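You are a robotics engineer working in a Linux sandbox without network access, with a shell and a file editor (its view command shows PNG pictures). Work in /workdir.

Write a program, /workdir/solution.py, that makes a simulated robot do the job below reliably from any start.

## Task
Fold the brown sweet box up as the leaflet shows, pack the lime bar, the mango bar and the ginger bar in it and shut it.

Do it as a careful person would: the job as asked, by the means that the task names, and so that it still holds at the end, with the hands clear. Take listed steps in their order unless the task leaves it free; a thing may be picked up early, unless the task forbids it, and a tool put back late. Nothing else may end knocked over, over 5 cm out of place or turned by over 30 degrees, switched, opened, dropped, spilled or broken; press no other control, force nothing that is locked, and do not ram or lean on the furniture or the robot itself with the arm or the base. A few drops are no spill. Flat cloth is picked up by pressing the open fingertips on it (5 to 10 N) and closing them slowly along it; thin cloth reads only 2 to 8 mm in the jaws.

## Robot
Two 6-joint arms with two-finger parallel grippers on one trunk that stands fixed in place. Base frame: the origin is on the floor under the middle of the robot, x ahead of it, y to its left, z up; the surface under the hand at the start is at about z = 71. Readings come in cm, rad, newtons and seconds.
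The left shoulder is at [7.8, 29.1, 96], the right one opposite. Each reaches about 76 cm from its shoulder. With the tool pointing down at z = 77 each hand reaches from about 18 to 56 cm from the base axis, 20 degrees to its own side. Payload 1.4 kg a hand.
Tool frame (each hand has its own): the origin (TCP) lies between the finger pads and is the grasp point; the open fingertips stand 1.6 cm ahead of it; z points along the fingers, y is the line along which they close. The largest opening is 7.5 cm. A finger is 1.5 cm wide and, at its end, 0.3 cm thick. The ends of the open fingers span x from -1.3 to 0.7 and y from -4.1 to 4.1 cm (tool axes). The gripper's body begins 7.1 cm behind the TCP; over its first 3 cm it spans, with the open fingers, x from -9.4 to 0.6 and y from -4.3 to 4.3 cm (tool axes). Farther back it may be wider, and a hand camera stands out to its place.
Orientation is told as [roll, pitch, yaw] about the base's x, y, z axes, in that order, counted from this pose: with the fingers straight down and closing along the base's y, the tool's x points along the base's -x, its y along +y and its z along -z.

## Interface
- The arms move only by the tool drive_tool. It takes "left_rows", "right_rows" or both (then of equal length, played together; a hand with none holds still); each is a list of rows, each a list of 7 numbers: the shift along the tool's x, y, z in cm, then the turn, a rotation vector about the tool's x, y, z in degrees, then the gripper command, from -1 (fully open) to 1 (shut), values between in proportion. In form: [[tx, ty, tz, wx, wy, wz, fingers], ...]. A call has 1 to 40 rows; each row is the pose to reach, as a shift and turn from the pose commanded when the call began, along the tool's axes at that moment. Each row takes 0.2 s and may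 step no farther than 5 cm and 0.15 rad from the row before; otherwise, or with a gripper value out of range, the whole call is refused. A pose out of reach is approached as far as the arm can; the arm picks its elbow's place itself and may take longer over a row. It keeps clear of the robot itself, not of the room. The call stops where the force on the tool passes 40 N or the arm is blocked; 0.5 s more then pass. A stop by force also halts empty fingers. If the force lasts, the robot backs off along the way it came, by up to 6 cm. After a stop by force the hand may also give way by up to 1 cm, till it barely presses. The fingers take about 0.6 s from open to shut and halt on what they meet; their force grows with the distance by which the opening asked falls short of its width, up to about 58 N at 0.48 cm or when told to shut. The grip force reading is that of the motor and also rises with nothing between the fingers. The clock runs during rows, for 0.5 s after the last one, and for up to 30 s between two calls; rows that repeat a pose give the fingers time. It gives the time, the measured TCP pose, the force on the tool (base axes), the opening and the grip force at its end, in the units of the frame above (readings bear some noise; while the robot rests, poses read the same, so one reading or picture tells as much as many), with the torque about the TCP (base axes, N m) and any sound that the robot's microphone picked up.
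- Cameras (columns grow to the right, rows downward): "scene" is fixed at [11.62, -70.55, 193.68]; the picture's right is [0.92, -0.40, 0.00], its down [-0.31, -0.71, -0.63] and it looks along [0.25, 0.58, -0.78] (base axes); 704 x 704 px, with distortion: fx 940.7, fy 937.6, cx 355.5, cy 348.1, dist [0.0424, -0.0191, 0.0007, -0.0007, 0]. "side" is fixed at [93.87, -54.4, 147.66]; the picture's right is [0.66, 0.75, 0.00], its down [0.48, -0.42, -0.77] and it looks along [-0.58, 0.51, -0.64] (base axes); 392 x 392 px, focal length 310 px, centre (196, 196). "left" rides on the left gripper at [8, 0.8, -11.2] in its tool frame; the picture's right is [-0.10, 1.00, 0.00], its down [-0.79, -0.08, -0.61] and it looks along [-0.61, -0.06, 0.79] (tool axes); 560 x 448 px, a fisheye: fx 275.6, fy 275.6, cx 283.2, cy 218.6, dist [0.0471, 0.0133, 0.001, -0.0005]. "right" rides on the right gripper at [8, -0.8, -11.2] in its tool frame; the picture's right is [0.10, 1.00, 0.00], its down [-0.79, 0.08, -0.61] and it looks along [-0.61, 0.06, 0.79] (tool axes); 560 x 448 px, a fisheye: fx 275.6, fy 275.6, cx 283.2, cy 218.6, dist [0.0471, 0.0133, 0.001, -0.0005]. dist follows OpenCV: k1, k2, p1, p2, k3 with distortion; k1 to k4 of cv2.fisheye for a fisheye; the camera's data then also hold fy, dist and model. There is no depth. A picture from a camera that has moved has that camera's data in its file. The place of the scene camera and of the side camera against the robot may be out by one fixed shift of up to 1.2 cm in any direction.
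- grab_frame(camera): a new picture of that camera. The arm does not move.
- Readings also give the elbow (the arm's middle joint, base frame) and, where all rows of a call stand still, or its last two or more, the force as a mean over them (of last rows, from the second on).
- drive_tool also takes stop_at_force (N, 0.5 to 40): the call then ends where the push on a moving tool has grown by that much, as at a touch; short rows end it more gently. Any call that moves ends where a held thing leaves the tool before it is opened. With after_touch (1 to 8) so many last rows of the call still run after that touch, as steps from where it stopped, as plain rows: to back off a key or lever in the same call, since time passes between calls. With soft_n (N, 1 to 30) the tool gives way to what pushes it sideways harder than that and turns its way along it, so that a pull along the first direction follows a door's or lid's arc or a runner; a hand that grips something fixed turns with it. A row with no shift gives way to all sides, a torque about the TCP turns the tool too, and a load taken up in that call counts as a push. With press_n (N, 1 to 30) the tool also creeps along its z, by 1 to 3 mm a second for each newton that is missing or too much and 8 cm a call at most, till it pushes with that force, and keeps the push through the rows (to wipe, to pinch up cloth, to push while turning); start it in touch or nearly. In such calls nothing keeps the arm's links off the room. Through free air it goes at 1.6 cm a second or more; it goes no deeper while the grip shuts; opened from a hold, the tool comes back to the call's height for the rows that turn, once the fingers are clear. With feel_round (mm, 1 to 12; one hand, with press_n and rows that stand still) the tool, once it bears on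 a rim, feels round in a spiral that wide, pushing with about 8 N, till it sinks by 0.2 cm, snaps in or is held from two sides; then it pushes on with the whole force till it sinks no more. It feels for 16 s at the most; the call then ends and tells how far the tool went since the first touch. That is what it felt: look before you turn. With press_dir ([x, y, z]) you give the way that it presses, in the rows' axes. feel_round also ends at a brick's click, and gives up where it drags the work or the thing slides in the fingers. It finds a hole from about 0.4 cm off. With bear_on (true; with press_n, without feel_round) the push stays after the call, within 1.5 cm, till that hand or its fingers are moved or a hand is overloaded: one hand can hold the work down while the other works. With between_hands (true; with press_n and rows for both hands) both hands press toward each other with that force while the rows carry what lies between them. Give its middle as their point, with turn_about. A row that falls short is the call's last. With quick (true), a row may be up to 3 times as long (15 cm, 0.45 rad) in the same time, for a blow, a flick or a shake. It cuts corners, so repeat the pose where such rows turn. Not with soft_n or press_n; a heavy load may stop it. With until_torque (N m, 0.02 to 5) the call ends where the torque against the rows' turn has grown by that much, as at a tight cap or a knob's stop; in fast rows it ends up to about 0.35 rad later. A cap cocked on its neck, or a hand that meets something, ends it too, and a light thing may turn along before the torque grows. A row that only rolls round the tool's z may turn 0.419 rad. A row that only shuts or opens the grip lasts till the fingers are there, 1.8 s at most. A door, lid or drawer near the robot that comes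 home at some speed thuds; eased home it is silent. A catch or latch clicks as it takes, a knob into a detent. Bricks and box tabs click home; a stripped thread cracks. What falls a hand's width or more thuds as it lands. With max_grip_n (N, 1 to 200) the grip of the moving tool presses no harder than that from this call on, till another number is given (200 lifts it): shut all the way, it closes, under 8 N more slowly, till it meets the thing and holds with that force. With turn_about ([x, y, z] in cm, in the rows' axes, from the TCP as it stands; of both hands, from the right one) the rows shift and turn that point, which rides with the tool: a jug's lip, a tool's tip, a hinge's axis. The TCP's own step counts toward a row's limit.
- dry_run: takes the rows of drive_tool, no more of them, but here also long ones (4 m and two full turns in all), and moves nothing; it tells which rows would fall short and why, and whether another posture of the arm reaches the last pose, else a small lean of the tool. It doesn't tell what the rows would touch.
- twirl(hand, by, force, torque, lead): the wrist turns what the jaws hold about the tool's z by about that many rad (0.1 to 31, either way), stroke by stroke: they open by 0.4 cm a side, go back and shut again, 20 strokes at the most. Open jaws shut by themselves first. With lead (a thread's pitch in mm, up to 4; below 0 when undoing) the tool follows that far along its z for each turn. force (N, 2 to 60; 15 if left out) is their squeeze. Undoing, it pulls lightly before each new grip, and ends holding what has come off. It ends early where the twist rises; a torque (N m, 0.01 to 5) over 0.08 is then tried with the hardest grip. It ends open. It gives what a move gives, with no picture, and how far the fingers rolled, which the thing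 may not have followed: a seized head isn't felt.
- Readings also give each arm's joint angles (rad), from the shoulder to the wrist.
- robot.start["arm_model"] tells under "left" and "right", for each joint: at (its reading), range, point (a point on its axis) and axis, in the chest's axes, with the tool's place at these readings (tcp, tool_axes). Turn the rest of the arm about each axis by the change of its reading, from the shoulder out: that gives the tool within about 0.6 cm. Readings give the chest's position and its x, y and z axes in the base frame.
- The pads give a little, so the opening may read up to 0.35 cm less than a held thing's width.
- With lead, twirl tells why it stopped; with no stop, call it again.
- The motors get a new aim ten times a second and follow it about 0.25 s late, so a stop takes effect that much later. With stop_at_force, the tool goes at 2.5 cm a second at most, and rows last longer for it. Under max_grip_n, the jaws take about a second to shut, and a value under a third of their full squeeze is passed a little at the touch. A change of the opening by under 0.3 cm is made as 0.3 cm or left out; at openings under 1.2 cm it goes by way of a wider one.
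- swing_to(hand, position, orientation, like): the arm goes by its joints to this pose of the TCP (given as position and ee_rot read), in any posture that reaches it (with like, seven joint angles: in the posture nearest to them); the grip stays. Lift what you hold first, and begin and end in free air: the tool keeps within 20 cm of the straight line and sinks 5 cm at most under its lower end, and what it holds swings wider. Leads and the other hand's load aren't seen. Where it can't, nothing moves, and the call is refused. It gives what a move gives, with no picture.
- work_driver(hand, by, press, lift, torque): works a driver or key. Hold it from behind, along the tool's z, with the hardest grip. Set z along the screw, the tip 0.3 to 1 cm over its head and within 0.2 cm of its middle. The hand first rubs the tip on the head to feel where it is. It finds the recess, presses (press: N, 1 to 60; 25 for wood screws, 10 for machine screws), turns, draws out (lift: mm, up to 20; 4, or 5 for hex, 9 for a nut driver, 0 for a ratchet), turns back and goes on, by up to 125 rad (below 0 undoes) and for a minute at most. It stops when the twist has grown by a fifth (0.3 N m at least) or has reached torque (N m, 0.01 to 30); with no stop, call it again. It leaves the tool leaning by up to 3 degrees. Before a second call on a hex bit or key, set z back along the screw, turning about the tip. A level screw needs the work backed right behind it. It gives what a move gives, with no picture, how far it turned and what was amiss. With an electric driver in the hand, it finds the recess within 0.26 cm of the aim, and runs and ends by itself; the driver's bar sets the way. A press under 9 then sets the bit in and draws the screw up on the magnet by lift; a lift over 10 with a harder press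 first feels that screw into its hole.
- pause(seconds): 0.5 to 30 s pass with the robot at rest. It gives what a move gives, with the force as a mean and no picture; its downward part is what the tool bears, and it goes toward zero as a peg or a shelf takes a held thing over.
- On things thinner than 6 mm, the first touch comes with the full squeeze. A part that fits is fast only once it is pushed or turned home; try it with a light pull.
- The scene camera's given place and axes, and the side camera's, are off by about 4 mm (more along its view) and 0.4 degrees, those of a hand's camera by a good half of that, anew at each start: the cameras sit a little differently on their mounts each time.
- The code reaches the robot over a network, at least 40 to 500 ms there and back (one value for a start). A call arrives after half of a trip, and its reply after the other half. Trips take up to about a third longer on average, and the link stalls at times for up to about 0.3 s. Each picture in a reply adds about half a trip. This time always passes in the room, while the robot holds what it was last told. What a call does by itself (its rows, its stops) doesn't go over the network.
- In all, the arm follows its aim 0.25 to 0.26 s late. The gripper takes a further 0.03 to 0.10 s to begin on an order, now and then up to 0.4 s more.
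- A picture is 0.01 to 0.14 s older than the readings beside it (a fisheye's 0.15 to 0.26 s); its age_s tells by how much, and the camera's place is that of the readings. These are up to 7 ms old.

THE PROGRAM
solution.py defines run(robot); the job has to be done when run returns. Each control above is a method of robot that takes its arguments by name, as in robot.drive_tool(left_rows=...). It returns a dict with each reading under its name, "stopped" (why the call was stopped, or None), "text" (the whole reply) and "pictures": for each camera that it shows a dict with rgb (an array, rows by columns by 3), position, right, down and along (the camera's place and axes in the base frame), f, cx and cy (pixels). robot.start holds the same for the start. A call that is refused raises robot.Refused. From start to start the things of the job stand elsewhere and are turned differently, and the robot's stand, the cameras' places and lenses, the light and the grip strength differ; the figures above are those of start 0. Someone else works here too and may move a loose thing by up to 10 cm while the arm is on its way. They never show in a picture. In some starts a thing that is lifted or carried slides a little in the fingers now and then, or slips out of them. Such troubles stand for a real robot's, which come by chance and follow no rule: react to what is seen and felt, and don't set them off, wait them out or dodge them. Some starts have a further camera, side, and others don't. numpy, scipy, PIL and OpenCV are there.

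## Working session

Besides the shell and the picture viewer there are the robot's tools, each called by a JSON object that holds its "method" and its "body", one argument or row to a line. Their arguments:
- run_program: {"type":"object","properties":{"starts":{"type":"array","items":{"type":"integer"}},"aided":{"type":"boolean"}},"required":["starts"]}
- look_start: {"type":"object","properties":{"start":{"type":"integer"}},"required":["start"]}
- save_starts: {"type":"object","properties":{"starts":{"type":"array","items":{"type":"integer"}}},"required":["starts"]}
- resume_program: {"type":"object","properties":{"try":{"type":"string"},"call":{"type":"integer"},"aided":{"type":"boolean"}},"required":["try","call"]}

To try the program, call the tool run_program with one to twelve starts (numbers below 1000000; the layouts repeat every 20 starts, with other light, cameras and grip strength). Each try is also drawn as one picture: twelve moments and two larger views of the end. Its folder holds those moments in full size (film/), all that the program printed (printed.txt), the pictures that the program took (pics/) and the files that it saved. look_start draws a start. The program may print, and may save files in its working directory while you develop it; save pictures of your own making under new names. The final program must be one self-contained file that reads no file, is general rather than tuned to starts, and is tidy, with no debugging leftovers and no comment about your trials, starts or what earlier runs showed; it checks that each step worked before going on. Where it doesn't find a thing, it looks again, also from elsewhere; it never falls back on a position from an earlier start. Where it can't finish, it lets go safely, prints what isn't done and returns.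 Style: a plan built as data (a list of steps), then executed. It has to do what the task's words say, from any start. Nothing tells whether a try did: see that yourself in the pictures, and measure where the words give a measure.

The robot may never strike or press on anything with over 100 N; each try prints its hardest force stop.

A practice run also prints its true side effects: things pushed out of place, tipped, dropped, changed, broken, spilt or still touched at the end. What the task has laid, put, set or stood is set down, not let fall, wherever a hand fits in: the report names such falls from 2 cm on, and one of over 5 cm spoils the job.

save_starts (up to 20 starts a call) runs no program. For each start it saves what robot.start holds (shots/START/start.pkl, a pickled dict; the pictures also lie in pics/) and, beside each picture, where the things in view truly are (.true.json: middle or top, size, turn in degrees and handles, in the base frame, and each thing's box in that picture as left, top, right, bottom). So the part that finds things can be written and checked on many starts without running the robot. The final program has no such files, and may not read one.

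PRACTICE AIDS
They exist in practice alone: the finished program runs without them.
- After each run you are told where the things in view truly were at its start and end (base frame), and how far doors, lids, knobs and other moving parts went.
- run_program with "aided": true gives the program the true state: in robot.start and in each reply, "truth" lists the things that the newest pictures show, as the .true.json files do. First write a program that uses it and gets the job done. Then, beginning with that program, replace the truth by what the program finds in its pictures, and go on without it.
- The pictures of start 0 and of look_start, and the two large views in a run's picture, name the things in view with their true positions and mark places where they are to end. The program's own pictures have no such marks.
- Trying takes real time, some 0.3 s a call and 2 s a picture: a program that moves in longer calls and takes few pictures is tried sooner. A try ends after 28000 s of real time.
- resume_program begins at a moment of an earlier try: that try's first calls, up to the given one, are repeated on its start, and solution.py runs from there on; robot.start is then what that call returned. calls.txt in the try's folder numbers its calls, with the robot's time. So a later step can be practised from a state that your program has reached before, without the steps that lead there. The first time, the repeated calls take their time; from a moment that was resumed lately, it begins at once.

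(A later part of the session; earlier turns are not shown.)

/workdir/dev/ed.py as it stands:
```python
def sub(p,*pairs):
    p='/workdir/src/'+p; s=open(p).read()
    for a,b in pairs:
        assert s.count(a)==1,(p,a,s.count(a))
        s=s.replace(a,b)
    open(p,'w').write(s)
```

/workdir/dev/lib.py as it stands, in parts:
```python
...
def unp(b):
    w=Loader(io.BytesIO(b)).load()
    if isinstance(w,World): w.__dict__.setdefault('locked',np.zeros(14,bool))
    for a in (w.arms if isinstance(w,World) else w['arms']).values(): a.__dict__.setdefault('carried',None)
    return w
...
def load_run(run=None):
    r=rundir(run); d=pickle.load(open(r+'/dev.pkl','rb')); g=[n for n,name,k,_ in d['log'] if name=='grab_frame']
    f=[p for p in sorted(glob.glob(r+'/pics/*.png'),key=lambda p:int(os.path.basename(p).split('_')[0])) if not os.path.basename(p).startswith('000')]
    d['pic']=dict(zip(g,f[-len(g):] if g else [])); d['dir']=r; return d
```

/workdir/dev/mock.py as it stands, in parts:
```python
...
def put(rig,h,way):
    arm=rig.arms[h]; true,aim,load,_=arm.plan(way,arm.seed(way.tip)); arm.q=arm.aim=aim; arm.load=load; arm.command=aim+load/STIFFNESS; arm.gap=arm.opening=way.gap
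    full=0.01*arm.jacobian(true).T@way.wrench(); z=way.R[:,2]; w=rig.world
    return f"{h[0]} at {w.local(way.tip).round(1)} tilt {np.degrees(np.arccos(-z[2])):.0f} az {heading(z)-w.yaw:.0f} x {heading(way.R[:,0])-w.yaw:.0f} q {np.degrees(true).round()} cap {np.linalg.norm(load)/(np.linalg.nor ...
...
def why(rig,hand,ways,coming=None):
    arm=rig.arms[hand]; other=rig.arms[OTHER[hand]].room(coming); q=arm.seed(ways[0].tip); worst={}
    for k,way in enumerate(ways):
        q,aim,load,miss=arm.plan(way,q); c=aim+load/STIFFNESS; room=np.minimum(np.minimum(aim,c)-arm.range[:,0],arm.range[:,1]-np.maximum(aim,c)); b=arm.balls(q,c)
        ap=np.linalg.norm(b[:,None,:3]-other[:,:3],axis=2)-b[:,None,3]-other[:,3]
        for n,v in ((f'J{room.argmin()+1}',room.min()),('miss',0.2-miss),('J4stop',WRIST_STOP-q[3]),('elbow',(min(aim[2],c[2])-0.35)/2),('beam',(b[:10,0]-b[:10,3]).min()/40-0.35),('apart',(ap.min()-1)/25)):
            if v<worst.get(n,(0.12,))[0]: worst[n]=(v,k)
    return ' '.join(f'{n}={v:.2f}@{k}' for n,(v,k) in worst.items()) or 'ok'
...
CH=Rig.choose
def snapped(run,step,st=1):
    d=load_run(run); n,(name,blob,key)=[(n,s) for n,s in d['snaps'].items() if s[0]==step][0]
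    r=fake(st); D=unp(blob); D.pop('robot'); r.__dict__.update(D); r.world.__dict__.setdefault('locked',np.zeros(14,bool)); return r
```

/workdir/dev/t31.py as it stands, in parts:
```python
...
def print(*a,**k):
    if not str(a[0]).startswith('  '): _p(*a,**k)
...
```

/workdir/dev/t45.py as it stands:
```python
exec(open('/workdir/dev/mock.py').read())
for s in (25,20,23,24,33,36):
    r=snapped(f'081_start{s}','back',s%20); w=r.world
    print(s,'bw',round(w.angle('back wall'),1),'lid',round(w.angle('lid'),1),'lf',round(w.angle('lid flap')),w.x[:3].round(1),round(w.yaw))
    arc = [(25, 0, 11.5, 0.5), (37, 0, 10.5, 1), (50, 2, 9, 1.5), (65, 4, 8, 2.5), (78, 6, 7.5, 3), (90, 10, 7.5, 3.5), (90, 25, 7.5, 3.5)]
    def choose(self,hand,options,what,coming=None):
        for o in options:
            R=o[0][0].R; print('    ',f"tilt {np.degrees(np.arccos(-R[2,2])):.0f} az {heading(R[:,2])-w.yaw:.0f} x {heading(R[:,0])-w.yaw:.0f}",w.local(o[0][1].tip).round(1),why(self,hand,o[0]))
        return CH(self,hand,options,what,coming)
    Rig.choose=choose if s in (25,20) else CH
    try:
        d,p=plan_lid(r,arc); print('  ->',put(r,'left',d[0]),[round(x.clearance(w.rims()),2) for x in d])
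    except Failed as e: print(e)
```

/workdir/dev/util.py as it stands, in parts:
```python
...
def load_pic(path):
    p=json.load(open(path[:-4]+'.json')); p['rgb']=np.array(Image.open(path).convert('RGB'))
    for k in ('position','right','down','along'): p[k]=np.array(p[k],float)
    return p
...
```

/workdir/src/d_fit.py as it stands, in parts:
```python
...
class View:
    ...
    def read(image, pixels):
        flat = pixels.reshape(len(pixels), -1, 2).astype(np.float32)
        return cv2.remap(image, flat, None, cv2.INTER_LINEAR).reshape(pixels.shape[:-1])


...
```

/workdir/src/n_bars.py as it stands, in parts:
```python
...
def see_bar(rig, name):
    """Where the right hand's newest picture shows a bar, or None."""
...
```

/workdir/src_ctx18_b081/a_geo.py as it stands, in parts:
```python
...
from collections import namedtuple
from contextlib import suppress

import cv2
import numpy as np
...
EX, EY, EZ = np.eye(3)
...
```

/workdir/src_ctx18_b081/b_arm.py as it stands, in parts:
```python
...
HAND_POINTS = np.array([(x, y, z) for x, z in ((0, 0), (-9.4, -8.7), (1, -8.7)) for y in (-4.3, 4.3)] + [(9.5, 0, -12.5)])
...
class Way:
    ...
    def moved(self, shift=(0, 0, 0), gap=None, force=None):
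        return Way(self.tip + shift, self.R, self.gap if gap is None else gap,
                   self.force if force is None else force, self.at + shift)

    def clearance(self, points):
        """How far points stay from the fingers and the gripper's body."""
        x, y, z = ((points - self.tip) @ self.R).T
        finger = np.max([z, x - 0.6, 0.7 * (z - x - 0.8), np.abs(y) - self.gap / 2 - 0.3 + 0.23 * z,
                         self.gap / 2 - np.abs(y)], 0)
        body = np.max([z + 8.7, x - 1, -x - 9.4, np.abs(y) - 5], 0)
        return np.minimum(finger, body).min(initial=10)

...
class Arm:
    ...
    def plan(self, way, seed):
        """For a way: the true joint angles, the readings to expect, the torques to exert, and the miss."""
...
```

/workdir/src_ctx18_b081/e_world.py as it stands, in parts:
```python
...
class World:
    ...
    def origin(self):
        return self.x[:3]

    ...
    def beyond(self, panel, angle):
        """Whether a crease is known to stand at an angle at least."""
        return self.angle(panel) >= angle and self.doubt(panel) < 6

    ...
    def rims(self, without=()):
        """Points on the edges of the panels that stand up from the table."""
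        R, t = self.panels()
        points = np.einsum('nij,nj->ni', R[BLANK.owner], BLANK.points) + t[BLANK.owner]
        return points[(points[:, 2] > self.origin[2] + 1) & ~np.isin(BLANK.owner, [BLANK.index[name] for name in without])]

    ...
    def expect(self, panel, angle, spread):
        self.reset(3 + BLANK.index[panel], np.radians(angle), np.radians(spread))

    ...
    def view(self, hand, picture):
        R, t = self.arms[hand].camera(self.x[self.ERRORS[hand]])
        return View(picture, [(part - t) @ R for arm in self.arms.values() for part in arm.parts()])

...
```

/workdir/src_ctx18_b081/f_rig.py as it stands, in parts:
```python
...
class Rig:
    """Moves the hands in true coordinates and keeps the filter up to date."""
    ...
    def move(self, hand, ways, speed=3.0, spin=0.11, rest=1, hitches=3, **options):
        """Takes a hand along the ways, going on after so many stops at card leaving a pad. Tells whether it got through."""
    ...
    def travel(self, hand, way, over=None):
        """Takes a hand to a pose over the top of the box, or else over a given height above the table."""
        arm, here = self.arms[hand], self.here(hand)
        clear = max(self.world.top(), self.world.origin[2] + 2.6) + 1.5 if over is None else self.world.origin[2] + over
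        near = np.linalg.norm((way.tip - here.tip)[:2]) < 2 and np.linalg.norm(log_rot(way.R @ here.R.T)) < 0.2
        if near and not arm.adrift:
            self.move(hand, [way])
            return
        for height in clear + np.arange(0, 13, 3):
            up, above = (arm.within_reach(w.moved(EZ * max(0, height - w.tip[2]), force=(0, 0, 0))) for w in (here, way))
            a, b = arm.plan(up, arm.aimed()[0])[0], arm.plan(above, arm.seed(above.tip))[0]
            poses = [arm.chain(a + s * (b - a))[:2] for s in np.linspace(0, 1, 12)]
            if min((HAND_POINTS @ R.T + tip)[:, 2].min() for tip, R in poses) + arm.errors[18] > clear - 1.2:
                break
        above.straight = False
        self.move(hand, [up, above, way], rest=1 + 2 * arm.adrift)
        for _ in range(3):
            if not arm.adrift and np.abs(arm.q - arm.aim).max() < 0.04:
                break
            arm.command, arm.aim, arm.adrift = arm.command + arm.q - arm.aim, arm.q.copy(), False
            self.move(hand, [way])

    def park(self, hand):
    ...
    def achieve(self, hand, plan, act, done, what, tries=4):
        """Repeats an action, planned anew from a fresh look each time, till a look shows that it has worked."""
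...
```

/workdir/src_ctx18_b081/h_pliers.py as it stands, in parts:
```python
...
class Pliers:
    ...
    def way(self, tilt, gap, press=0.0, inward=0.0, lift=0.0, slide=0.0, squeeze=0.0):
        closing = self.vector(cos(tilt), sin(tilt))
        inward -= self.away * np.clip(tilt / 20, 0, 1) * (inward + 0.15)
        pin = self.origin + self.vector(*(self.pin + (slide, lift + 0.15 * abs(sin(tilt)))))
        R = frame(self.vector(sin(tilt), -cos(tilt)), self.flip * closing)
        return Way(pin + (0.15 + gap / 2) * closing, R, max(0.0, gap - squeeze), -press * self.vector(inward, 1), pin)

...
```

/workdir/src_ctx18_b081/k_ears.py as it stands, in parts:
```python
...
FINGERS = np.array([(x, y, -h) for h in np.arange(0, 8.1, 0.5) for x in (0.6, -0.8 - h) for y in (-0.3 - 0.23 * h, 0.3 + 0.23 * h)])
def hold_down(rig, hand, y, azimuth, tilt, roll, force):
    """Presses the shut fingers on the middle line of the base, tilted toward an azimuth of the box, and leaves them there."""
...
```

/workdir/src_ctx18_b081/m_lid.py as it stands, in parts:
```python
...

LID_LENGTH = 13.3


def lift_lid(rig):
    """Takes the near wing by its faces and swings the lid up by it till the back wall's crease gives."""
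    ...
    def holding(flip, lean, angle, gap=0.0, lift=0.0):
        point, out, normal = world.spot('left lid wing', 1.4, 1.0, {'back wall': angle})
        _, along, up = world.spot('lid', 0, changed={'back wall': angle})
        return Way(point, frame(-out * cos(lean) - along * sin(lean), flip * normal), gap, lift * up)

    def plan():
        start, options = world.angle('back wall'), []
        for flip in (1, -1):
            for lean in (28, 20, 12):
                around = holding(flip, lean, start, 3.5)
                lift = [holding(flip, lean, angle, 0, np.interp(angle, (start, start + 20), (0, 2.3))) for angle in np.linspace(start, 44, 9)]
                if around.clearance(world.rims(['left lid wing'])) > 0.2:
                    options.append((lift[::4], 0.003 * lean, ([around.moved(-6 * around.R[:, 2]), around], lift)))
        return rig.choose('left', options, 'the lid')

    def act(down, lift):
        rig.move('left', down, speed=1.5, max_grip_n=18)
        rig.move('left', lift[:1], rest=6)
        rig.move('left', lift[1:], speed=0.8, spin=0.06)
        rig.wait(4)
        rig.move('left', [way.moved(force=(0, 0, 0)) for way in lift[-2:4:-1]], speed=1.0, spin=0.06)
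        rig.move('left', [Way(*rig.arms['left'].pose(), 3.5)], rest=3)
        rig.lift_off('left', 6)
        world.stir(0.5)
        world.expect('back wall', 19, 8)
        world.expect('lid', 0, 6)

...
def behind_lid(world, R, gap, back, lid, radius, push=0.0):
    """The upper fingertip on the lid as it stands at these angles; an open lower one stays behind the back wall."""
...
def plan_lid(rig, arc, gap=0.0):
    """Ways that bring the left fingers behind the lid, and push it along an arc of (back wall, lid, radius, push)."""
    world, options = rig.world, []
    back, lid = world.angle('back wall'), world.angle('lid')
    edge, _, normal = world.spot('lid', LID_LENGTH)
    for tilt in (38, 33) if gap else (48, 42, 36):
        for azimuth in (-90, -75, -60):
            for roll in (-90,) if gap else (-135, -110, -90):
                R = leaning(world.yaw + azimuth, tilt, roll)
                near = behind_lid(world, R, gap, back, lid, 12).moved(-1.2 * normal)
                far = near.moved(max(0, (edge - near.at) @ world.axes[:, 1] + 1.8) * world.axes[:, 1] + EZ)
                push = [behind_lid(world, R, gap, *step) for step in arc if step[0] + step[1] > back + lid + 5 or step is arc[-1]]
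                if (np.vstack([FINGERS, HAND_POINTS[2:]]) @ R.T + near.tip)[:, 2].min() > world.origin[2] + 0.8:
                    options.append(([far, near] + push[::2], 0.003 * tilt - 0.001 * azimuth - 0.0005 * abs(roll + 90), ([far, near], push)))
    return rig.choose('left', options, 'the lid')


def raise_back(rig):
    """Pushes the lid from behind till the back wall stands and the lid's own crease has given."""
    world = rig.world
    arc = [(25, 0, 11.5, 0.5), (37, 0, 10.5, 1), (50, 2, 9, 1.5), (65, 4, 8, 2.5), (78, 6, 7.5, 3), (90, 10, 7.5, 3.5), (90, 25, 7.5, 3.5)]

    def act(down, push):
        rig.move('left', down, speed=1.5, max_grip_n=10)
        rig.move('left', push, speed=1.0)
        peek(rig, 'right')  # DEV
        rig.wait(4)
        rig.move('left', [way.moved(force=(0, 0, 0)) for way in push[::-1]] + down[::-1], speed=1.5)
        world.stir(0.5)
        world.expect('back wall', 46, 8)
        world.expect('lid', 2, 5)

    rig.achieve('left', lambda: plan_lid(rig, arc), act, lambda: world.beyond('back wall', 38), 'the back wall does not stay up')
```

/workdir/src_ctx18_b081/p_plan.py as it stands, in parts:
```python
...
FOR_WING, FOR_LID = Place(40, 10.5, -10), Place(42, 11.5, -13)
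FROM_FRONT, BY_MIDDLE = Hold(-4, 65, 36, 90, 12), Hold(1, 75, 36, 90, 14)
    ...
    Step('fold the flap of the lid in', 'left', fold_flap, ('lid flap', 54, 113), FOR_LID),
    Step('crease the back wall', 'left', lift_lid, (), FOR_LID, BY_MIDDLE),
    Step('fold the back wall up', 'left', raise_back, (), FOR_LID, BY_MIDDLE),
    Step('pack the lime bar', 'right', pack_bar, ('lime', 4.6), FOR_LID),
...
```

```bash
cd /workdir; cat dev/t46.py; python3 dev/t46.py 081_start25 1003 1014 left | cut -c1-220; grep -n "^ *1010\b" runs/081_start25/calls.txt | cut -c1-600; cat dev/x3.py
```

```text
exec(open('/workdir/dev/lib.py').read())
d=load_run(sys.argv[1]); a,b=int(sys.argv[2]),int(sys.argv[3]); hand=sys.argv[4]
for n,name,k,r in d['log']:
    if a<=n<=b and name=='drive_tool' and hand+'_rows' in k:
        L=[l for l in d['looks'] if l[0]<=n][-1]; w=unp(L[2]); arm=w.arms[hand]; arm.read(r); arm.load=np.zeros(6); tip,R=arm.pose()
        M=[m for m in d['moves'] if m['n']>=n and m['hand']==hand][0]; t2=arm.chain(M['aim']+arm.offset(M['aim'],arm.load))[0]+arm.errors[16:]
        print(n,len(k[hand+'_rows']),w.local(tip).round(1),'aim',w.local(t2).round(1),f"tilt {np.degrees(np.arccos(-R[2,2])):.0f} az {heading(R[:,2])-w.yaw:.0f} x {heading(R[:,0])-w.yaw:.0f}",'gap',arm.opening,r[hand+'_wrist_force'],(r.get('stopped') or '')[:50])
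1004 14 [-20.8  24.6  23.4] aim [-20.9  24.6  23.2] tilt 1 az 60 x -141 gap 7.5 [1.2, -0.1, 1.1] 
1010 15 [ 0.  26.6  2.4] aim [ 0.  26.7  2.4] tilt 48 az -60 x -150 gap 2.26 [-4.4, -3.8, 2.1] 
1010:1010 1946.2 s drive_tool
NAMES='find side side2 iw far far2 surv lbe rbe lfe rfe up lift raise nudge roll rwing lwing flap liftlid back lime mango ginger shut'.split()
assert len(NAMES)==len(PLAN)
def main(rig):
    for k in range(NAMES.index(FROM) if FROM else 0,len(PLAN)):
        snap(rig,NAMES[k])
        if NAMES[k]==UNTIL: return
        if not carry_out(rig,PLAN[k],PLAN[k-1]): print('GAVE UP at',NAMES[k]); return
    clear_hands(rig); snap(rig,'done')
```

```bash
cd /workdir; python3 dev/t45.py 2>&1 | cut -c1-200 | head -90
```

```text
25 bw 15.2 lid -1.9 lf 62 [42.2 11.3 72.8] -14
     tilt 48 az -90 x -166 [-0.  24.   1.3] J4=-0.18@3 miss=-26.78@4 J4stop=-0.25@0 elbow=-0.24@3 J3=-0.17@5
     tilt 48 az -90 x 180 [-0.  24.   1.4] J4=-0.16@2 miss=-8.76@2 J4stop=-0.25@0 elbow=-0.12@0 apart=0.07@5
     tilt 48 az -75 x -165 [-0.  24.1  1.1] J4=-0.09@0 J4stop=-0.18@0 elbow=0.01@0 apart=0.08@5
the left hand cannot reach the lid
20 bw 17.2 lid 0.1 lf 63 [42.4 10.8 73. ] -14
     tilt 48 az -90 x -146 [-0.  23.9  2.3] J4=-0.13@2 miss=-6.18@2 J4stop=-0.25@0 elbow=-0.21@0 apart=0.06@5
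     tilt 48 az -90 x -166 [-0.  23.9  2.4] J4=-0.13@2 miss=-4.45@0 J4stop=-0.25@0 elbow=-0.16@0 apart=0.05@5
     tilt 48 az -90 x 180 [-0.  23.9  2.5] J4=-0.13@2 miss=-5.39@2 J4stop=-0.25@0 elbow=-0.10@0 apart=0.04@5
     tilt 48 az -75 x -131 [-0.  23.9  2.3] J4=0.05@0 J4stop=-0.08@0 apart=0.06@5
     tilt 48 az -75 x -151 [-0.  23.9  2.3] J4=0.02@0 J4stop=-0.11@0 elbow=0.12@0 apart=0.06@5
     tilt 48 az -75 x -165 [-0.  23.9  2.5] J4=0.04@0 J4stop=-0.08@0 apart=0.05@5
     tilt 48 az -60 x -116 [-0.  23.9  2.3] apart=0.07@5
     tilt 48 az -60 x -136 [ 0. 24.  2.] apart=0.07@5
     tilt 48 az -60 x -150 [-0.  24.   2.1] apart=0.06@5
     tilt 42 az -90 x -143 [-0.  24.   1.9] J4=-0.12@1 miss=-1.91@0 J4stop=-0.25@0 elbow=-0.19@0 apart=0.06@5
     tilt 42 az -90 x -165 [-0.  24.   1.9] J4=-0.12@1 miss=-2.02@0 J4stop=-0.25@0 elbow=-0.15@0 apart=0.05@5
     tilt 42 az -90 x 180 [-0.  23.9  2.4] J4=-0.12@0 miss=-29.23@4 J4stop=-0.25@0 elbow=-0.24@3 J3=-0.16@3 J2=-0.17@5
     tilt 42 az -75 x -128 [-0.  24.   1.9] J4stop=0.07@0 apart=0.06@5
     tilt 42 az -75 x -150 [-0.  24.   1.9] J4stop=0.05@0 apart=0.06@5
     tilt 42 az -75 x -165 [-0. 24.  2.] J4stop=0.06@0 apart=0.05@5
     tilt 42 az -60 x -113 [-0.  24.   1.9] apart=0.07@5
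     tilt 42 az -60 x -135 [ 0.  24.1  1.9] apart=0.06@5
     tilt 42 az -60 x -150 [-0.  24.1  1.6] apart=0.06@5
     tilt 36 az -90 x -141 [-0.  24.1  1.8] J4=-0.12@0 miss=-1.84@0 J4stop=-0.24@0 elbow=-0.02@0 apart=0.05@5
     tilt 36 az -90 x -164 [ 0.  24.1  1.8] J4=-0.12@0 miss=-1.96@0 J4stop=-0.25@0 elbow=-0.02@0 apart=0.04@5
     tilt 36 az -90 x 180 [-0. 24.  2.] J4=-0.07@0 J4stop=-0.20@0 elbow=0.04@0 apart=0.03@5
     tilt 36 az -75 x -126 [-0.  24.1  1.8] apart=0.06@5
     tilt 36 az -75 x -149 [-0.  24.1  1.8] apart=0.05@5
     tilt 36 az -75 x -165 [-0.  24.   1.9] apart=0.05@5
     tilt 36 az -60 x -111 [-0.  24.1  1.8] apart=0.07@5
     tilt 36 az -60 x -134 [-0.  24.2  1.4] apart=0.06@5
     tilt 36 az -60 x -150 [ 0.  24.2  1.5] apart=0.05@5
  -> l at [-0.  26.7  3.1] tilt 48 az -60 x -150 q [-27.  64.  68.  60.  43. -16.] cap 0.00 [np.float64(2.07), np.float64(0.73)]
23 bw 14.7 lid 0.6 lf 62 [42.4 10.3 73.1] -15
  -> l at [ 0.  26.8  2.4] tilt 48 az -60 x -150 q [-26.  69.  59.  63.  43. -15.] cap 0.00 [np.float64(2.05), np.float64(0.68)]
24 bw 14.5 lid 0.6 lf 62 [42.  10.4 72.9] -15
  -> l at [-0.  26.8  2.3] tilt 48 az -60 x -150 q [-25.  70.  57.  64.  43. -15.] cap 0.00 [np.float64(2.05), np.float64(0.67)]
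33 bw 13.6 lid 0.8 lf 63 [42.4 10.8 72.9] -14
  -> l at [-0.  26.9  2.1] tilt 48 az -60 x -150 q [-26.  68.  62.  62.  43. -16.] cap 0.00 [np.float64(2.04), np.float64(0.66)]
36 bw 16.2 lid 0.1 lf 68 [41.5 10.3 72.9] -14
  -> l at [ 0.  26.7  2.8] tilt 48 az -60 x -150 q [-25.  68.  61.  61.  43. -13.] cap 0.00 [np.float64(2.06), np.float64(0.7)]
```

```bash
cd /workdir/dev; cat > /tmp/e1.py <<'EOF'
from ed import sub
sub('f_rig.py',
("""        above.straight = False
        self.move(hand, [up, above, way], rest=1 + 2 * arm.adrift)
""","""        above.straight = False
        ways = [up, above, way]
        for _ in range(4):
            if arm.opening > way.gap + 1:
                self.move(hand, ways[:-1], rest=3)
                ways = [above.moved(), way]
        self.move(hand, ways, rest=1 + 2 * arm.adrift)
"""))
sub('m_lid.py',
("np.linspace(start, 44, 9)","np.linspace(start, 49, 9)"),
("world.expect('back wall', 19, 8)","world.expect('back wall', 20, 8)"),
("""                near = behind_lid(world, R, gap, back, lid, 12).moved(-1.2 * normal)
""","""                near = behind_lid(world, R, gap, back, lid, 12).moved(-1.2 * normal)
                too_low = max(0, world.origin[2] + 0.8 - (np.vstack([FINGERS, HAND_POINTS[2:]]) @ R.T + near.tip)[:, 2].min())
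                near = near.moved(too_low * EZ)
"""),
("""                if (np.vstack([FINGERS, HAND_POINTS[2:]]) @ R.T + near.tip)[:, 2].min() > world.origin[2] + 0.8:
                    options.append(([far, near] + push[::2], 0.003 * tilt - 0.001 * azimuth - 0.0005 * abs(roll + 90), ([far, near], push)))
""","""                if too_low < 0.7:
                    bonus = 0.003 * tilt - 0.001 * azimuth - 0.0005 * abs(roll + 90) - 0.2 * too_low
                    options.append(([far, near] + push[::2], bonus, ([far, near], push)))
"""),
("""    rig.achieve('left', lambda: plan_lid(rig, arc), act,""","""    if not world.beyond('back wall', 11):
        lift_lid(rig)
    rig.achieve('left', lambda: plan_lid(rig, arc), act,"""),
("LID_LENGTH = 13.3\n","LID_LENGTH = 13.3\nBACK_CASES = [{'back wall': back, 'lid': lid} for back in (48, 18, 3) for lid in (20, 0)]\n"))
sub('p_plan.py',
("lift_lid, (), FOR_LID, BY_MIDDLE)","lift_lid, (), FOR_LID, BY_MIDDLE, BACK_CASES)"),
("raise_back, (), FOR_LID, BY_MIDDLE)","raise_back, (), FOR_LID, BY_MIDDLE, BACK_CASES)"))
EOF
PYTHONPATH=. python3 /tmp/e1.py; cd ..; python3 dev/t45.py 2>&1 | grep -v "^     tilt" | cut -c1-200; cat dev/mock.py | head -60; cat dev/t31.py
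```

```text
25 bw 15.2 lid -1.9 lf 62 [42.2 11.3 72.8] -14
  -> l at [-0.  26.9  2. ] tilt 48 az -60 x -150 q [-27.  68.  63.  61.  43. -15.] cap 0.00 [np.float64(2.02), np.float64(0.63)]
20 bw 17.2 lid 0.1 lf 63 [42.4 10.8 73. ] -14
  -> l at [-0.  26.7  3.1] tilt 48 az -60 x -150 q [-27.  64.  68.  60.  43. -16.] cap 0.00 [np.float64(2.07), np.float64(0.73)]
23 bw 14.7 lid 0.6 lf 62 [42.4 10.3 73.1] -15
  -> l at [ 0.  26.8  2.4] tilt 48 az -60 x -150 q [-26.  69.  59.  63.  43. -15.] cap 0.00 [np.float64(2.05), np.float64(0.68)]
24 bw 14.5 lid 0.6 lf 62 [42.  10.4 72.9] -15
  -> l at [-0.  26.8  2.3] tilt 48 az -60 x -150 q [-25.  70.  57.  64.  43. -15.] cap 0.00 [np.float64(2.05), np.float64(0.67)]
33 bw 13.6 lid 0.8 lf 63 [42.4 10.8 72.9] -14
  -> l at [-0.  26.9  2.1] tilt 48 az -60 x -150 q [-26.  68.  62.  62.  43. -16.] cap 0.00 [np.float64(2.04), np.float64(0.66)]
36 bw 16.2 lid 0.1 lf 68 [41.5 10.3 72.9] -14
  -> l at [ 0.  26.7  2.8] tilt 48 az -60 x -150 q [-25.  68.  61.  61.  43. -13.] cap 0.00 [np.float64(2.06), np.float64(0.7)]
# kinematic dry test of planning code (no pictures): returns a rig with the box at a pose
exec(open('/workdir/dev/lib.py').read())
class FakeRobot:
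    def __init__(s,st): s.start=load_start(st)
def where(*a): pass
peek=tell=where
def put(rig,h,way):
    arm=rig.arms[h]; true,aim,load,_=arm.plan(way,arm.seed(way.tip)); arm.q=arm.aim=aim; arm.load=load; arm.command=aim+load/STIFFNESS; arm.gap=arm.opening=way.gap
    full=0.01*arm.jacobian(true).T@way.wrench(); z=way.R[:,2]; w=rig.world
    return f"{h[0]} at {w.local(way.tip).round(1)} tilt {np.degrees(np.arccos(-z[2])):.0f} az {heading(z)-w.yaw:.0f} x {heading(way.R[:,0])-w.yaw:.0f} q {np.degrees(true).round()} cap {np.linalg.norm(load)/(np.linalg.norm(full)+1e-9):.2f}"
def fake(st=1,x=48,y=18,yaw=-6,**ang):
    rig=Rig(FakeRobot(st)); rig.world.x[:4]=x,y,73.15,np.radians(yaw)
    for k,v in ang.items(): rig.world.expect(k.replace('_',' '),v,1)
    for h in HANDS:
        arm=rig.arms[h]; az=25*np.sign(arm.points[0,1]); put(rig,h,Way(np.r_[arm.points[0,:2]+24*np.array([cos(az),sin(az)]),96],leaning(az,0,0),7))
    rig.approach=lambda h,plan,done=lambda:False: None if done() else plan(); rig.look=lambda h,c=(): True
    def move(h,ways,*a,**k): rig.said=put(rig,h,ways[-1]); return True
    rig.move=move; rig.wait=lambda s:0
    return rig
def why(rig,hand,ways,coming=None):
    arm=rig.arms[hand]; other=rig.arms[OTHER[hand]].room(coming); q=arm.seed(ways[0].tip); worst={}
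    for k,way in enumerate(ways):
        q,aim,load,miss=arm.plan(way,q); c=aim+load/STIFFNESS; room=np.minimum(np.minimum(aim,c)-arm.range[:,0],arm.range[:,1]-np.maximum(aim,c)); b=arm.balls(q,c)
        ap=np.linalg.norm(b[:,None,:3]-other[:,:3],axis=2)-b[:,None,3]-other[:,3]
        for n,v in ((f'J{room.argmin()+1}',room.min()),('miss',0.2-miss),('J4stop',WRIST_STOP-q[3]),('elbow',(min(aim[2],c[2])-0.35)/2),('beam',(b[:10,0]-b[:10,3]).min()/40-0.35),('apart',(ap.min()-1)/25)):
            if v<worst.get(n,(0.12,))[0]: worst[n]=(v,k)
    return ' '.join(f'{n}={v:.2f}@{k}' for n,(v,k) in worst.items()) or 'ok'
def verbose(n=8):
    def choose(self,hand,options,what,coming=None):
        print('   ',what,' | '.join(why(self,hand,o[0],coming) for o in options[:n])); return CH(self,hand,options,what,coming)
    Rig.choose=choose if n else CH
CH=Rig.choose
def snapped(run,step,st=1):
    d=load_run(run); n,(name,blob,key)=[(n,s) for n,s in d['snaps'].items() if s[0]==step][0]
    r=fake(st); D=unp(blob); D.pop('robot'); r.__dict__.update(D); r.world.__dict__.setdefault('locked',np.zeros(14,bool)); return r
# dry run of the whole plan: real Rig.move/track against a perfect kinematic robot, looks are faked
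exec(open('/workdir/dev/lib.py').read())
def where(*a): pass
peek=tell=where
def truth_of(r): return {}
class R0:
    class Refused(Exception): pass
    def __init__(s,st): s.start=load_start(st); s.n=0; s.t=0
    def pause(s,seconds): s.t+=seconds; return {}
def dry(st,x,y,yaw,noise=0):
    rig=Rig(R0(st)); w=rig.world; w.x[:4]=x,y,73.15,np.radians(yaw); w.placed=True; rig.misfit=0
    def send(arm,rows,options):
        rig.robot.n+=1; rig.robot.t+=0.2*len(rows)+0.7
        last=arm.chain(arm.command)[:2]
        for r in rows:
            p=arm.chain(r[0])[:2]
            assert np.linalg.norm(p[0]-TIP*p[1][:,2]-last[0]+TIP*last[1][:,2])<5 and np.linalg.norm(log_rot(p[1]@last[1].T))<0.15
            last=p
        arm.command,arm.gap,arm.aim,arm.load=rows[-1]; arm.q=arm.aim.copy(); arm.opening=max(arm.gap,rig.width if arm.name=='right' else 0); arm.grip=20 if arm.gap<5 else 0
        if arm.name=='right' and arm.gap==1.4: rig.clicks+=2
        return {'stopped':None}
    rig.send=send; rig.width=0
    def look(h,cases=()):
        if cases: w.assume(cases[-1],1)
        rig.robot.t+=1
        for k in range(4,18): w.reset(k,w.x[k],0.01)
        return True
    rig.look=look
    bars={n:Bar((x,-11,74.7),-91,BAR) for n,x in (('lime',42),('mango',50),('ginger',58))}
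    globals()['find_bar']=lambda r,n: bars[n]
    def lb(r,bar,grasp,x): LB(r,bar,grasp,x); bar.middle=w.at(x,0.9,1); bar.yaw=w.yaw+90
    globals()['lay_bar']=lb
    for k,step in enumerate(PLAN[1:],1):
        rig.width=1.0 if step.action is latch_front else 3.6 if step.action is pack_bar else 0
        t=rig.robot.t; ok=carry_out(rig,step,PLAN[k-1])
        print(f'{step.what} {ok} {rig.robot.t-t:.0f}s box {w.origin[:2].round(1)} {w.yaw:.0f}')
        if not ok: break
    clear_hands(rig); print(rig.robot.n,rig.robot.t)
LB=lay_bar; PRY=pry
def pry(r,p,goal,t): return min(goal,PRY(r,p,goal,t)+20)
import builtins
_p=print
def print(*a,**k):
    if not str(a[0]).startswith('  '): _p(*a,**k)
if __name__=='__main__': dry(1,48,18,-6)
```

```bash
cd /workdir; cat > dev/t47.py <<'EOF'
exec(open('/workdir/dev/mock.py').read())
for s in (25,20,23,24,26,28,29,31,33,36,39):
    r=snapped(f'081_start{s}','liftlid',s%20); w=r.world
    def choose(self,hand,options,what,coming=None):
        print(s,w.x[:2].round(1),round(w.yaw),what,' | '.join(why(self,hand,o[0],coming) for o in options[:8])); return CH(self,hand,options,what,coming)
    Rig.choose=CH
    hold_down(r,'right',*BY_MIDDLE)
    Rig.choose=choose
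    def achieve(hand,plan,act,done,what,tries=4):
        d,l=plan(); print('   ->',put(r,'left',l[-1]))
    r.achieve=achieve
    try: lift_lid(r)
    except Failed as e: print(e)
EOF
python3 dev/t47.py 2>&1 | cut -c1-420; python3 dev/t31.py | tail -8; cat dev/t41.py
```

```text
25 [42.4 11.2] -14 the lid J6=0.05@0 apart=-0.01@2 | apart=-0.10@2 | apart=-0.15@2 | apart=0.07@2 | apart=-0.01@2
   -> l at [-7.5 14.2 10.3] tilt 30 az 105 x -87 q [ 15.  24. 107.  58. 119.  98.] cap 1.00
20 [42.5 10.9] -14 the lid J6=0.12@0 apart=0.00@2 | apart=-0.08@2 | apart=-0.12@2 | apart=0.06@2 | apart=-0.02@2
   -> l at [-7.6 14.1 10.3] tilt 30 az 101 x -88 q [ 16.  20. 111.  56. 119.  98.] cap 1.00
23 [42.4 10.3] -15 the lid J6=0.03@0 apart=0.02@2 | J6=0.11@0 apart=-0.06@2 | apart=-0.12@2 | apart=0.06@2 | apart=-0.02@2
   -> l at [-7.6 14.2 10.3] tilt 30 az 101 x -88 q [ 16.  22. 108.  56. 119.  96.] cap 1.00
24 [42.2 10.4] -15 the lid J6=0.05@0 apart=-0.00@2 | apart=-0.09@2 | apart=-0.14@2 | apart=0.07@2 | apart=-0.01@2
   -> l at [-7.5 14.2 10.3] tilt 30 az 104 x -87 q [ 16.  25. 105.  59. 119.  98.] cap 1.00
26 [42.6 10.2] -13 the lid J6=0.05@0 apart=0.03@2 | apart=-0.03@2 | apart=-0.09@2 | apart=0.05@2 | apart=-0.03@2
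   -> l at [-7.6 14.2 10.3] tilt 22 az 101 x 92 q [ 26.  28. 107.  54. 110. -73.] cap 1.00
28 [42.  10.1] -13 the lid J6=0.08@0 apart=0.03@2 | apart=-0.05@2 | apart=-0.09@2 | apart=0.05@2 | apart=-0.02@2
   -> l at [-7.6 14.1 10.3] tilt 22 az 101 x 92 q [ 26.  28. 107.  55. 110. -72.] cap 1.00
29 [42.4 11. ] -12 the lid J6=0.07@0 apart=0.03@2 | apart=-0.04@2 | apart=-0.10@2 | apart=0.05@2 | apart=-0.03@2
   -> l at [-7.6 14.1 10.3] tilt 30 az 97 x -88 q [ 15.  22. 109.  54. 119.  97.] cap 1.00
31 [42.2 10.3] -14 the lid J6=0.07@0 apart=-0.01@2 | apart=-0.09@2 | apart=-0.14@2 | apart=0.07@2 | apart=-0.02@2
   -> l at [-7.5 14.1 10.3] tilt 30 az 104 x -87 q [ 17.  24. 107.  59. 119.  99.] cap 1.00
33 [42.5 10.7] -15 the lid J6=-0.01@0 apart=0.02@2 | J6=0.09@0 apart=-0.05@2 | apart=-0.10@2 | apart=0.06@2 | apart=-0.02@2
   -> l at [-7.6 14.2 10.3] tilt 30 az 98 x -88 q [ 16.  20. 112.  53. 119.  95.] cap 1.00
36 [41.6 10.3] -14 the lid J6=0.04@0 apart=0.03@2 | apart=-0.05@2 | apart=-0.10@2 | apart=-0.04@2
   -> l at [-7.6 14.2 10.3] tilt 22 az 102 x 93 q [ 26.  29. 106.  54. 110. -73.] cap 1.00
39 [42.2 10.3] -14 the lid J6=0.04@0 apart=0.03@2 | apart=-0.05@2 | apart=-0.09@2 | apart=0.06@2 | apart=-0.02@2
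   -> l at [-7.6 14.2 10.3] tilt 30 az 100 x -88 q [ 16.  24. 106.  57. 119.  97.] cap 1.00
20
pack the lime bar True 35s box [42.  11.5] -13
20
pack the mango bar True 24s box [42.  11.5] -13
20
pack the ginger bar True 25s box [42.  11.5] -13
shut the box True 89s box [42.  11.5] -13
544 1475.5999999999963
"""t41.py RUN n name : see_bar on a look"""
exec(open('/workdir/dev/lib.py').read())
import types
d=load_run(sys.argv[1]); ims=[]
for n in map(int,sys.argv[2].split(',')):
    p=load_pic(d['pic'][n]); L=[l for l in d['looks'] if l[0]==n][0]; w=unp(L[2]); v=w.view('right',p)
    rig=types.SimpleNamespace(world=w,arms=w.arms,view=v)
    b=see_bar(rig,sys.argv[3]); print(n,rig.misfit,b and (w.local(b.middle),b.yaw,b.size),[ (t['name'],t['centre'],t['yaw']) for t in L[3] if sys.argv[3] in t['name']])
    f,m=w.fit('right',v); im=draw(f,1.5); print(f.share,f.seen,f.merit,m,f.state()[2].round())
    for c in wrapper_patches(p['rgb'],sys.argv[3]): cv2.polylines(im,[((c+0.5)*1.5).astype(np.int32)],True,(255,255,255),1)
    ims.append(im[100:480,150:750])
sheet(ims,2)
```

```bash
cd /workdir/dev; cat > /tmp/e1.py <<'EOF'
from ed import sub
sub('m_lid.py',
("""        for flip in (1, -1):
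            for lean in (28, 20, 12):
                around = holding(flip, lean, start, 3.5)
                lift = [holding(flip, lean, angle, 0, np.interp(angle, (start, start + 20), (0, 2.3))) for angle in np.linspace(start, 49, 9)]
                if around.clearance(world.rims(['left lid wing'])) > 0.2:
                    options.append((lift[::4], 0.003 * lean, ([around.moved(-6 * around.R[:, 2]), around], lift)))
""","""        for flip, lean, end in product((1, -1), (28, 20), (48, 44)):
            around = holding(flip, lean, start, 3.5)
            lift = [holding(flip, lean, angle, 0, np.interp(angle, (start, start + 20), (0, 2.3))) for angle in np.linspace(start, end, 9)]
            if around.clearance(world.rims(['left lid wing'])) > 0.2:
                options.append((lift[::4], 0.003 * lean + 0.015 * end, ([around.moved(-6 * around.R[:, 2]), around], lift)))
"""))
sub('a_geo.py',("from contextlib import suppress\n","from contextlib import suppress\nfrom itertools import product\n"))
EOF
PYTHONPATH=. python3 /tmp/e1.py; cd ..; python3 dev/t47.py 2>&1 | cut -c1-420; grep -n "seen lime\|seen mango\|seen ginger" runs/081_start{20,23,39}/out.txt | head -30; python3 - <<'EOF'
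exec(open('/workdir/dev/lib.py').read())
d=load_run('081_start39'); print({s[0]:n for n,s in d['snaps'].items()})
EOF
```

```text
25 [42.4 11.2] -14 the lid J6=0.05@0 apart=0.00@2 | J6=0.05@0 apart=0.07@2 | apart=-0.09@2 | apart=-0.04@2 | apart=0.08@2 | apart=0.12@2
   -> l at [-7.5 14.3 10.2] tilt 29 az 105 x -87 q [ 14.  24. 108.  58. 118.  97.] cap 1.00
20 [42.5 10.9] -14 the lid J6=0.12@0 apart=0.02@2 | J6=0.12@0 apart=0.08@2 | apart=-0.07@2 | apart=-0.02@2 | apart=0.07@2 | apart=0.11@2
   -> l at [-7.6 14.3 10.2] tilt 29 az 102 x -88 q [ 15.  20. 111.  56. 118.  97.] cap 1.00
23 [42.4 10.3] -15 the lid J6=0.03@0 apart=0.04@2 | J6=0.03@0 apart=0.08@2 | J6=0.11@0 apart=-0.05@2 | J6=0.11@0 apart=-0.00@2 | apart=0.07@2 | apart=0.11@2
   -> l at [-7.6 14.3 10.2] tilt 29 az 101 x -88 q [ 15.  22. 109.  55. 118.  95.] cap 1.00
24 [42.2 10.4] -15 the lid J6=0.05@0 apart=0.01@2 | J6=0.05@0 apart=0.07@2 | apart=-0.08@2 | apart=-0.03@2 | apart=0.08@2 | apart=0.11@2
   -> l at [-7.5 14.3 10.2] tilt 29 az 105 x -87 q [ 15.  25. 105.  58. 118.  97.] cap 1.00
26 [42.6 10.2] -13 the lid J6=0.05@0 apart=0.04@2 | J6=0.05@0 apart=0.08@2 | apart=-0.03@2 | apart=0.02@2 | apart=0.06@2 | apart=0.10@2
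   -> l at [-7.6 14.3 10.2] tilt 21 az 101 x 92 q [ 25.  28. 107.  54. 109. -74.] cap 1.00
28 [42.  10.1] -13 the lid J6=0.08@0 apart=0.04@2 | J6=0.08@0 apart=0.08@2 | apart=-0.04@2 | apart=0.00@2 | apart=0.06@2 | apart=0.10@2
   -> l at [-7.6 14.3 10.2] tilt 21 az 102 x 92 q [ 26.  28. 107.  54. 109. -73.] cap 1.00
29 [42.4 11. ] -12 the lid J6=0.07@0 apart=0.04@2 | J6=0.07@0 apart=0.08@2 | apart=-0.03@2 | apart=0.01@2 | apart=0.06@2 | apart=0.10@2
   -> l at [-7.6 14.3 10.2] tilt 21 az 100 x 92 q [ 24.  27. 108.  52. 109. -75.] cap 1.00
31 [42.2 10.3] -14 the lid J6=0.07@0 apart=0.01@2 | J6=0.07@0 apart=0.07@2 | apart=-0.08@2 | apart=-0.04@2 | apart=0.07@2 | apart=0.11@2
   -> l at [-7.5 14.3 10.2] tilt 29 az 104 x -87 q [ 16.  24. 107.  58. 118.  98.] cap 1.00
33 [42.5 10.7] -15 the lid J6=-0.01@0 apart=0.03@2 | J6=-0.01@0 apart=0.07@2 | J6=0.09@0 apart=-0.04@2 | J6=0.09@0 apart=0.00@2 | apart=0.06@2 | apart=0.10@2
   -> l at [-7.6 14.4 10.2] tilt 29 az 99 x -88 q [ 15.  20. 112.  52. 118.  94.] cap 1.00
36 [41.6 10.3] -14 the lid J6=0.04@0 apart=0.04@2 | J6=0.04@0 apart=0.08@2 | apart=-0.04@2 | apart=0.01@2
   -> l at [-7.6 14.3 10.2] tilt 21 az 103 x 93 q [ 25.  29. 107.  54. 109. -74.] cap 1.00
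39 [42.2 10.3] -14 the lid J6=0.04@0 apart=0.04@2 | J6=0.04@0 apart=0.08@2 | apart=-0.03@2 | apart=0.01@2 | apart=0.07@2 | apart=0.11@2
   -> l at [-7.6 14.4 10.2] tilt 29 az 100 x -88 q [ 15.  24. 106.  56. 118.  96.] cap 1.00
runs/081_start20/out.txt:376:    seen lime [  5.58 -21.7    1.2 ] 99 0.09 [41.6, -11.0, 74.7]
runs/081_start20/out.txt:386:    seen lime [4.28 0.15 1.13] 90 0.1 [46.1, 10.0, 74.1]
runs/081_start20/out.txt:390:    seen mango [ 12.6  -19.99   0.99] 99 0.12 [49.6, -11.7, 74.7]
runs/081_start20/out.txt:399:    seen mango [-0.33 -0.08  1.12] 91 0.08 [41.6, 11.0, 74.1]
runs/081_start20/out.txt:403:    seen ginger [ 20.81 -18.62   1.26] 96 0.09 [57.6, -12.4, 74.7]
runs/081_start20/out.txt:412:    seen ginger [-4.69  0.76  0.9 ] 93 0.12 [37.3, 12.2, 74.1]
runs/081_start23/out.txt:331:    seen lime [  8.4  -20.54   0.99] 95 0.21 [44.4, -10.8, 74.7]
runs/081_start23/out.txt:341:    seen lime [ 4.26 -0.21  1.21] 90 0.08 [46.7, 9.4, 74.1]
runs/081_start23/out.txt:345:    seen mango [ 14.96 -19.41   1.09] 94 0.09 [52.3, -12.3, 74.7]
runs/081_start23/out.txt:354:    seen mango [-0.33  0.12  1.13] 90 0.07 [42.3, 10.7, 74.1]
runs/081_start23/out.txt:358:    seen ginger [ 23.25 -18.77   1.08] 94 0.12 [60.1, -13.8, 74.7]
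runs/081_start23/out.txt:367:    seen ginger [-4.37  0.8   1.02] 91 0.09 [38.1, 11.9, 74.1]
runs/081_start39/out.txt:323:    seen lime [  6.92 -21.21   0.95] 99 0.19 [43.5, -10.9, 74.7]
runs/081_start39/out.txt:333:    seen lime [ 4.36 -0.05  1.15] 90 0.08 [46.7, 9.7, 74.1]
runs/081_start39/out.txt:337:    seen mango [ 13.79 -19.66   1.08] 98 0.09 [51.5, -11.5, 74.7]
runs/081_start39/out.txt:346:    seen mango [-0.    0.01  1.13] 90 0.07 [42.4, 10.8, 74.1]
runs/081_start39/out.txt:350:    seen ginger [ 21.94 -18.5    1.17] 99 0.09 [59.5, -12.1, 74.7]
runs/081_start39/out.txt:359:    seen ginger [-4.53  0.66  0.94] 90 0.1 [38.1, 11.8, 74.1]
{'find': 1, 'side': 6, 'side2': 119, 'iw': 147, 'far': 187, 'far2': 293, 'surv': 310, 'lbe': 316, 'rbe': 341, 'lfe': 364, 'rfe': 395, 'up': 416, 'lift': 471, 'raise': 488, 'nudge': 502, 'roll': 531, 'rwing': 619, 'lwing': 710, 'flap': 823, 'liftlid': 897, 'back': 918, 'lime': 928, 'mango': 954, 'ginger': 977, 'shut': 999, 'done': 1077}
```

```bash
cd /workdir; sed -i 's/(28, 20), (48, 44))/(28, 20), (47, 43))/' src/m_lid.py; sed -n 1,75p src/d_fit.py; cat > dev/t48.py <<'EOF'
"""bench of see_bar with and without white balance"""
exec(open('/workdir/dev/lib.py').read())
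import types
for run_ in sys.argv[1:]:
    d=load_run(run_); S={s[0]:n for n,s in d['snaps'].items()}
    res={0:[],1:[]}
    for L in d['looks']:
        n=L[0]
        if not S['lime']<=n<=S['shut'] or L[1]!='right': continue
        name='lime' if n<=S['mango'] else 'mango' if n<=S['ginger'] else 'ginger'
        p=load_pic(d['pic'][n]); w=unp(L[2]); v=w.view('right',p); new=v.rgb
        t=[t for t in L[3] if name+' bar' == t['name']]
        for k,rgb in enumerate((cv2.GaussianBlur(p['rgb'].astype(np.float32),(0,0),0.6),new)):
            v.rgb=rgb; rig=types.SimpleNamespace(world=w,arms=w.arms,view=v); b=see_bar(rig,name)
            res[k].append('  --  ' if b is None else f"{np.linalg.norm((b.middle-t[0]['centre'])[:2]):.1f}/{rig.misfit*100:02.0f}" if t else ' ?    ')
    print(run_); [print('  ',' '.join(res[k])) for k in res]
EOF
python3 dev/t48.py 081_start{20,23,24,26,28,29,31,33,36,39}
```

```text
# ---------------------------------------------------------------- fitting the box to a picture

class View:
    """A picture of a hand camera. Points are given in the camera's axes."""

    def __init__(self, picture, covers=()):
        self.picture = picture
        self.rgb = cv2.GaussianBlur(picture['rgb'] * self.balance(picture['rgb']), (0, 0), 0.7)
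        red, green, blue = cv2.split(cv2.GaussianBlur(self.rgb, (0, 0), 0.8) + 3)
        warm, yellow = np.log(red / green), np.log(green / blue)
        card = (warm > 0.02) & (warm < 0.42) & (yellow > 0.17) & (yellow > 0.95 * warm)
        level = np.percentile(red[card], 70) if card.sum() > 2000 else 150
        blocked = (red < 0.42 * level) & (yellow + warm < 0.4) | (red < 0.2 * level)
        self.card = (card & (red > 0.2 * level)).astype(np.float32)
        self.open = np.ones_like(red)
        for points in covers:
            ahead = points[unit(points)[:, 2] > 0.15]
            if len(ahead) > 2:
                cv2.fillConvexPoly(self.open, cv2.convexHull(self.project(ahead).astype(np.int32)), 0)
        self.free = self.open * ~blocked
        self.tan, self.hue = ((self.rgb[..., 1] - k * self.rgb[..., 2]).clip(0) + 0.07 * level for k in (0.55, 0.88))
        self.chroma = ((green + 3) ** 2 / (red + 3) / (blue + 3)) ** 1.2

    @staticmethod
    def balance(rgb):
        """The gains that take out a colour cast, judged by the grey gripper at the foot of the picture."""
        red, green, blue = rgb[375:445, 220:340].mean((0, 1)) + 0.5
        return np.float32([(1.04 * green / red) ** 0.57, 1, (0.985 * green / blue) ** 0.5]).clip(0.85, 1.18)

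    def project(self, points):
        p, k = self.picture, self.picture['dist']
        radius = np.hypot(points[..., 0], points[..., 1]) + 1e-9
        angle = np.arctan2(radius, points[..., 2]).clip(0, 1.45)
        a2 = angle * angle
        scale = angle * (1 + a2 * (k[0] + a2 * (k[1] + a2 * (k[2] + a2 * k[3])))) / radius
        return points[..., :2] * scale[..., None] * (p['f'], p.get('fy', p['f'])) + (p['cx'], p['cy'])

    def rays(self, pixels):
        p, k = self.picture, self.picture['dist']
        flat = (pixels - (p['cx'], p['cy'])) / (p['f'], p.get('fy', p['f']))
        angles = np.linspace(0, 1.45, 100)
        angle = np.interp(np.linalg.norm(flat, axis=1), angles * np.polyval([*k[3::-1], 1], angles ** 2), angles)
        return np.column_stack([unit(flat) * np.sin(angle)[:, None], np.cos(angle)])

    @staticmethod
    def read(image, pixels):
        flat = pixels.reshape(len(pixels), -1, 2).astype(np.float32)
        return cv2.remap(image, flat, None, cv2.INTER_LINEAR).reshape(pixels.shape[:-1])


class Edges:
    """The edges of the box that a view should show.

    Faces that look up are bright and upright ones mostly dark, which tells the sense of most steps across them.
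    """

    def __init__(self, view, R0, t0, angles, panels=None):
        B = BLANK
        R, t = B.fold(R0, t0, angles)
        side = -np.sign(np.einsum('ki,ki->k', R[:, :, 2], t))
        faces = R[:, :, 2] * side[:, None]
        light = (faces @ R0[:, 2]).clip(0, 1)
        pick = np.arange(len(B.owner)) if panels is None else np.flatnonzero(panels[B.owner])
        owner, crease, parent = B.owner[pick], B.crease[pick], B.parent[B.owner[pick]]
        middle = np.einsum('nij,nj->ni', R[owner], B.points[pick]) + t[owner]
        out, face = np.einsum('nij,nj->ni', R[owner], B.normals[pick]), faces[owner]
        along = cross(out, face)
        aside = unit(cross(middle, along))
        aside *= np.sign((aside * (out - 0.05 * face)).sum(1))[:, None]
        face_seen, cut_seen = (aside * out).sum(1), -(aside * face).sum(1) * ~crease
        fold = crease & (side[parent] == side[owner])
        corner = (face + faces[parent]) / (1 + (face * faces[parent]).sum(1)).clip(0.5)[:, None]
        near = middle + HALF_CARD * np.where(fold[:, None], corner, np.where(crease[:, None], aside, face))Traceback (most recent call last):
  File "/workdir/dev/t48.py", line 14, in <module>
    v.rgb=rgb; rig=types.SimpleNamespace(world=w,arms=w.arms,view=v); b=see_bar(rig,name)
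                                                                        ~~~~~~~^^^^^^^^^^
  File "/workdir/src/n_bars.py", line 77, in see_bar
    for outline in [patch] + [np.vstack(near)] * (len(near) > 1):
                              ~~~~~~~~~^^^^^^
    return _nx.concatenate(arrs, 0, dtype=dtype, casting=casting)
           ~~~~~~~~~~~~~~~^^^^^^^^^^^^^^^^^^^^^^^^^^^^^^^^^^^^^^^
ValueError: need at least one array to concatenate
```

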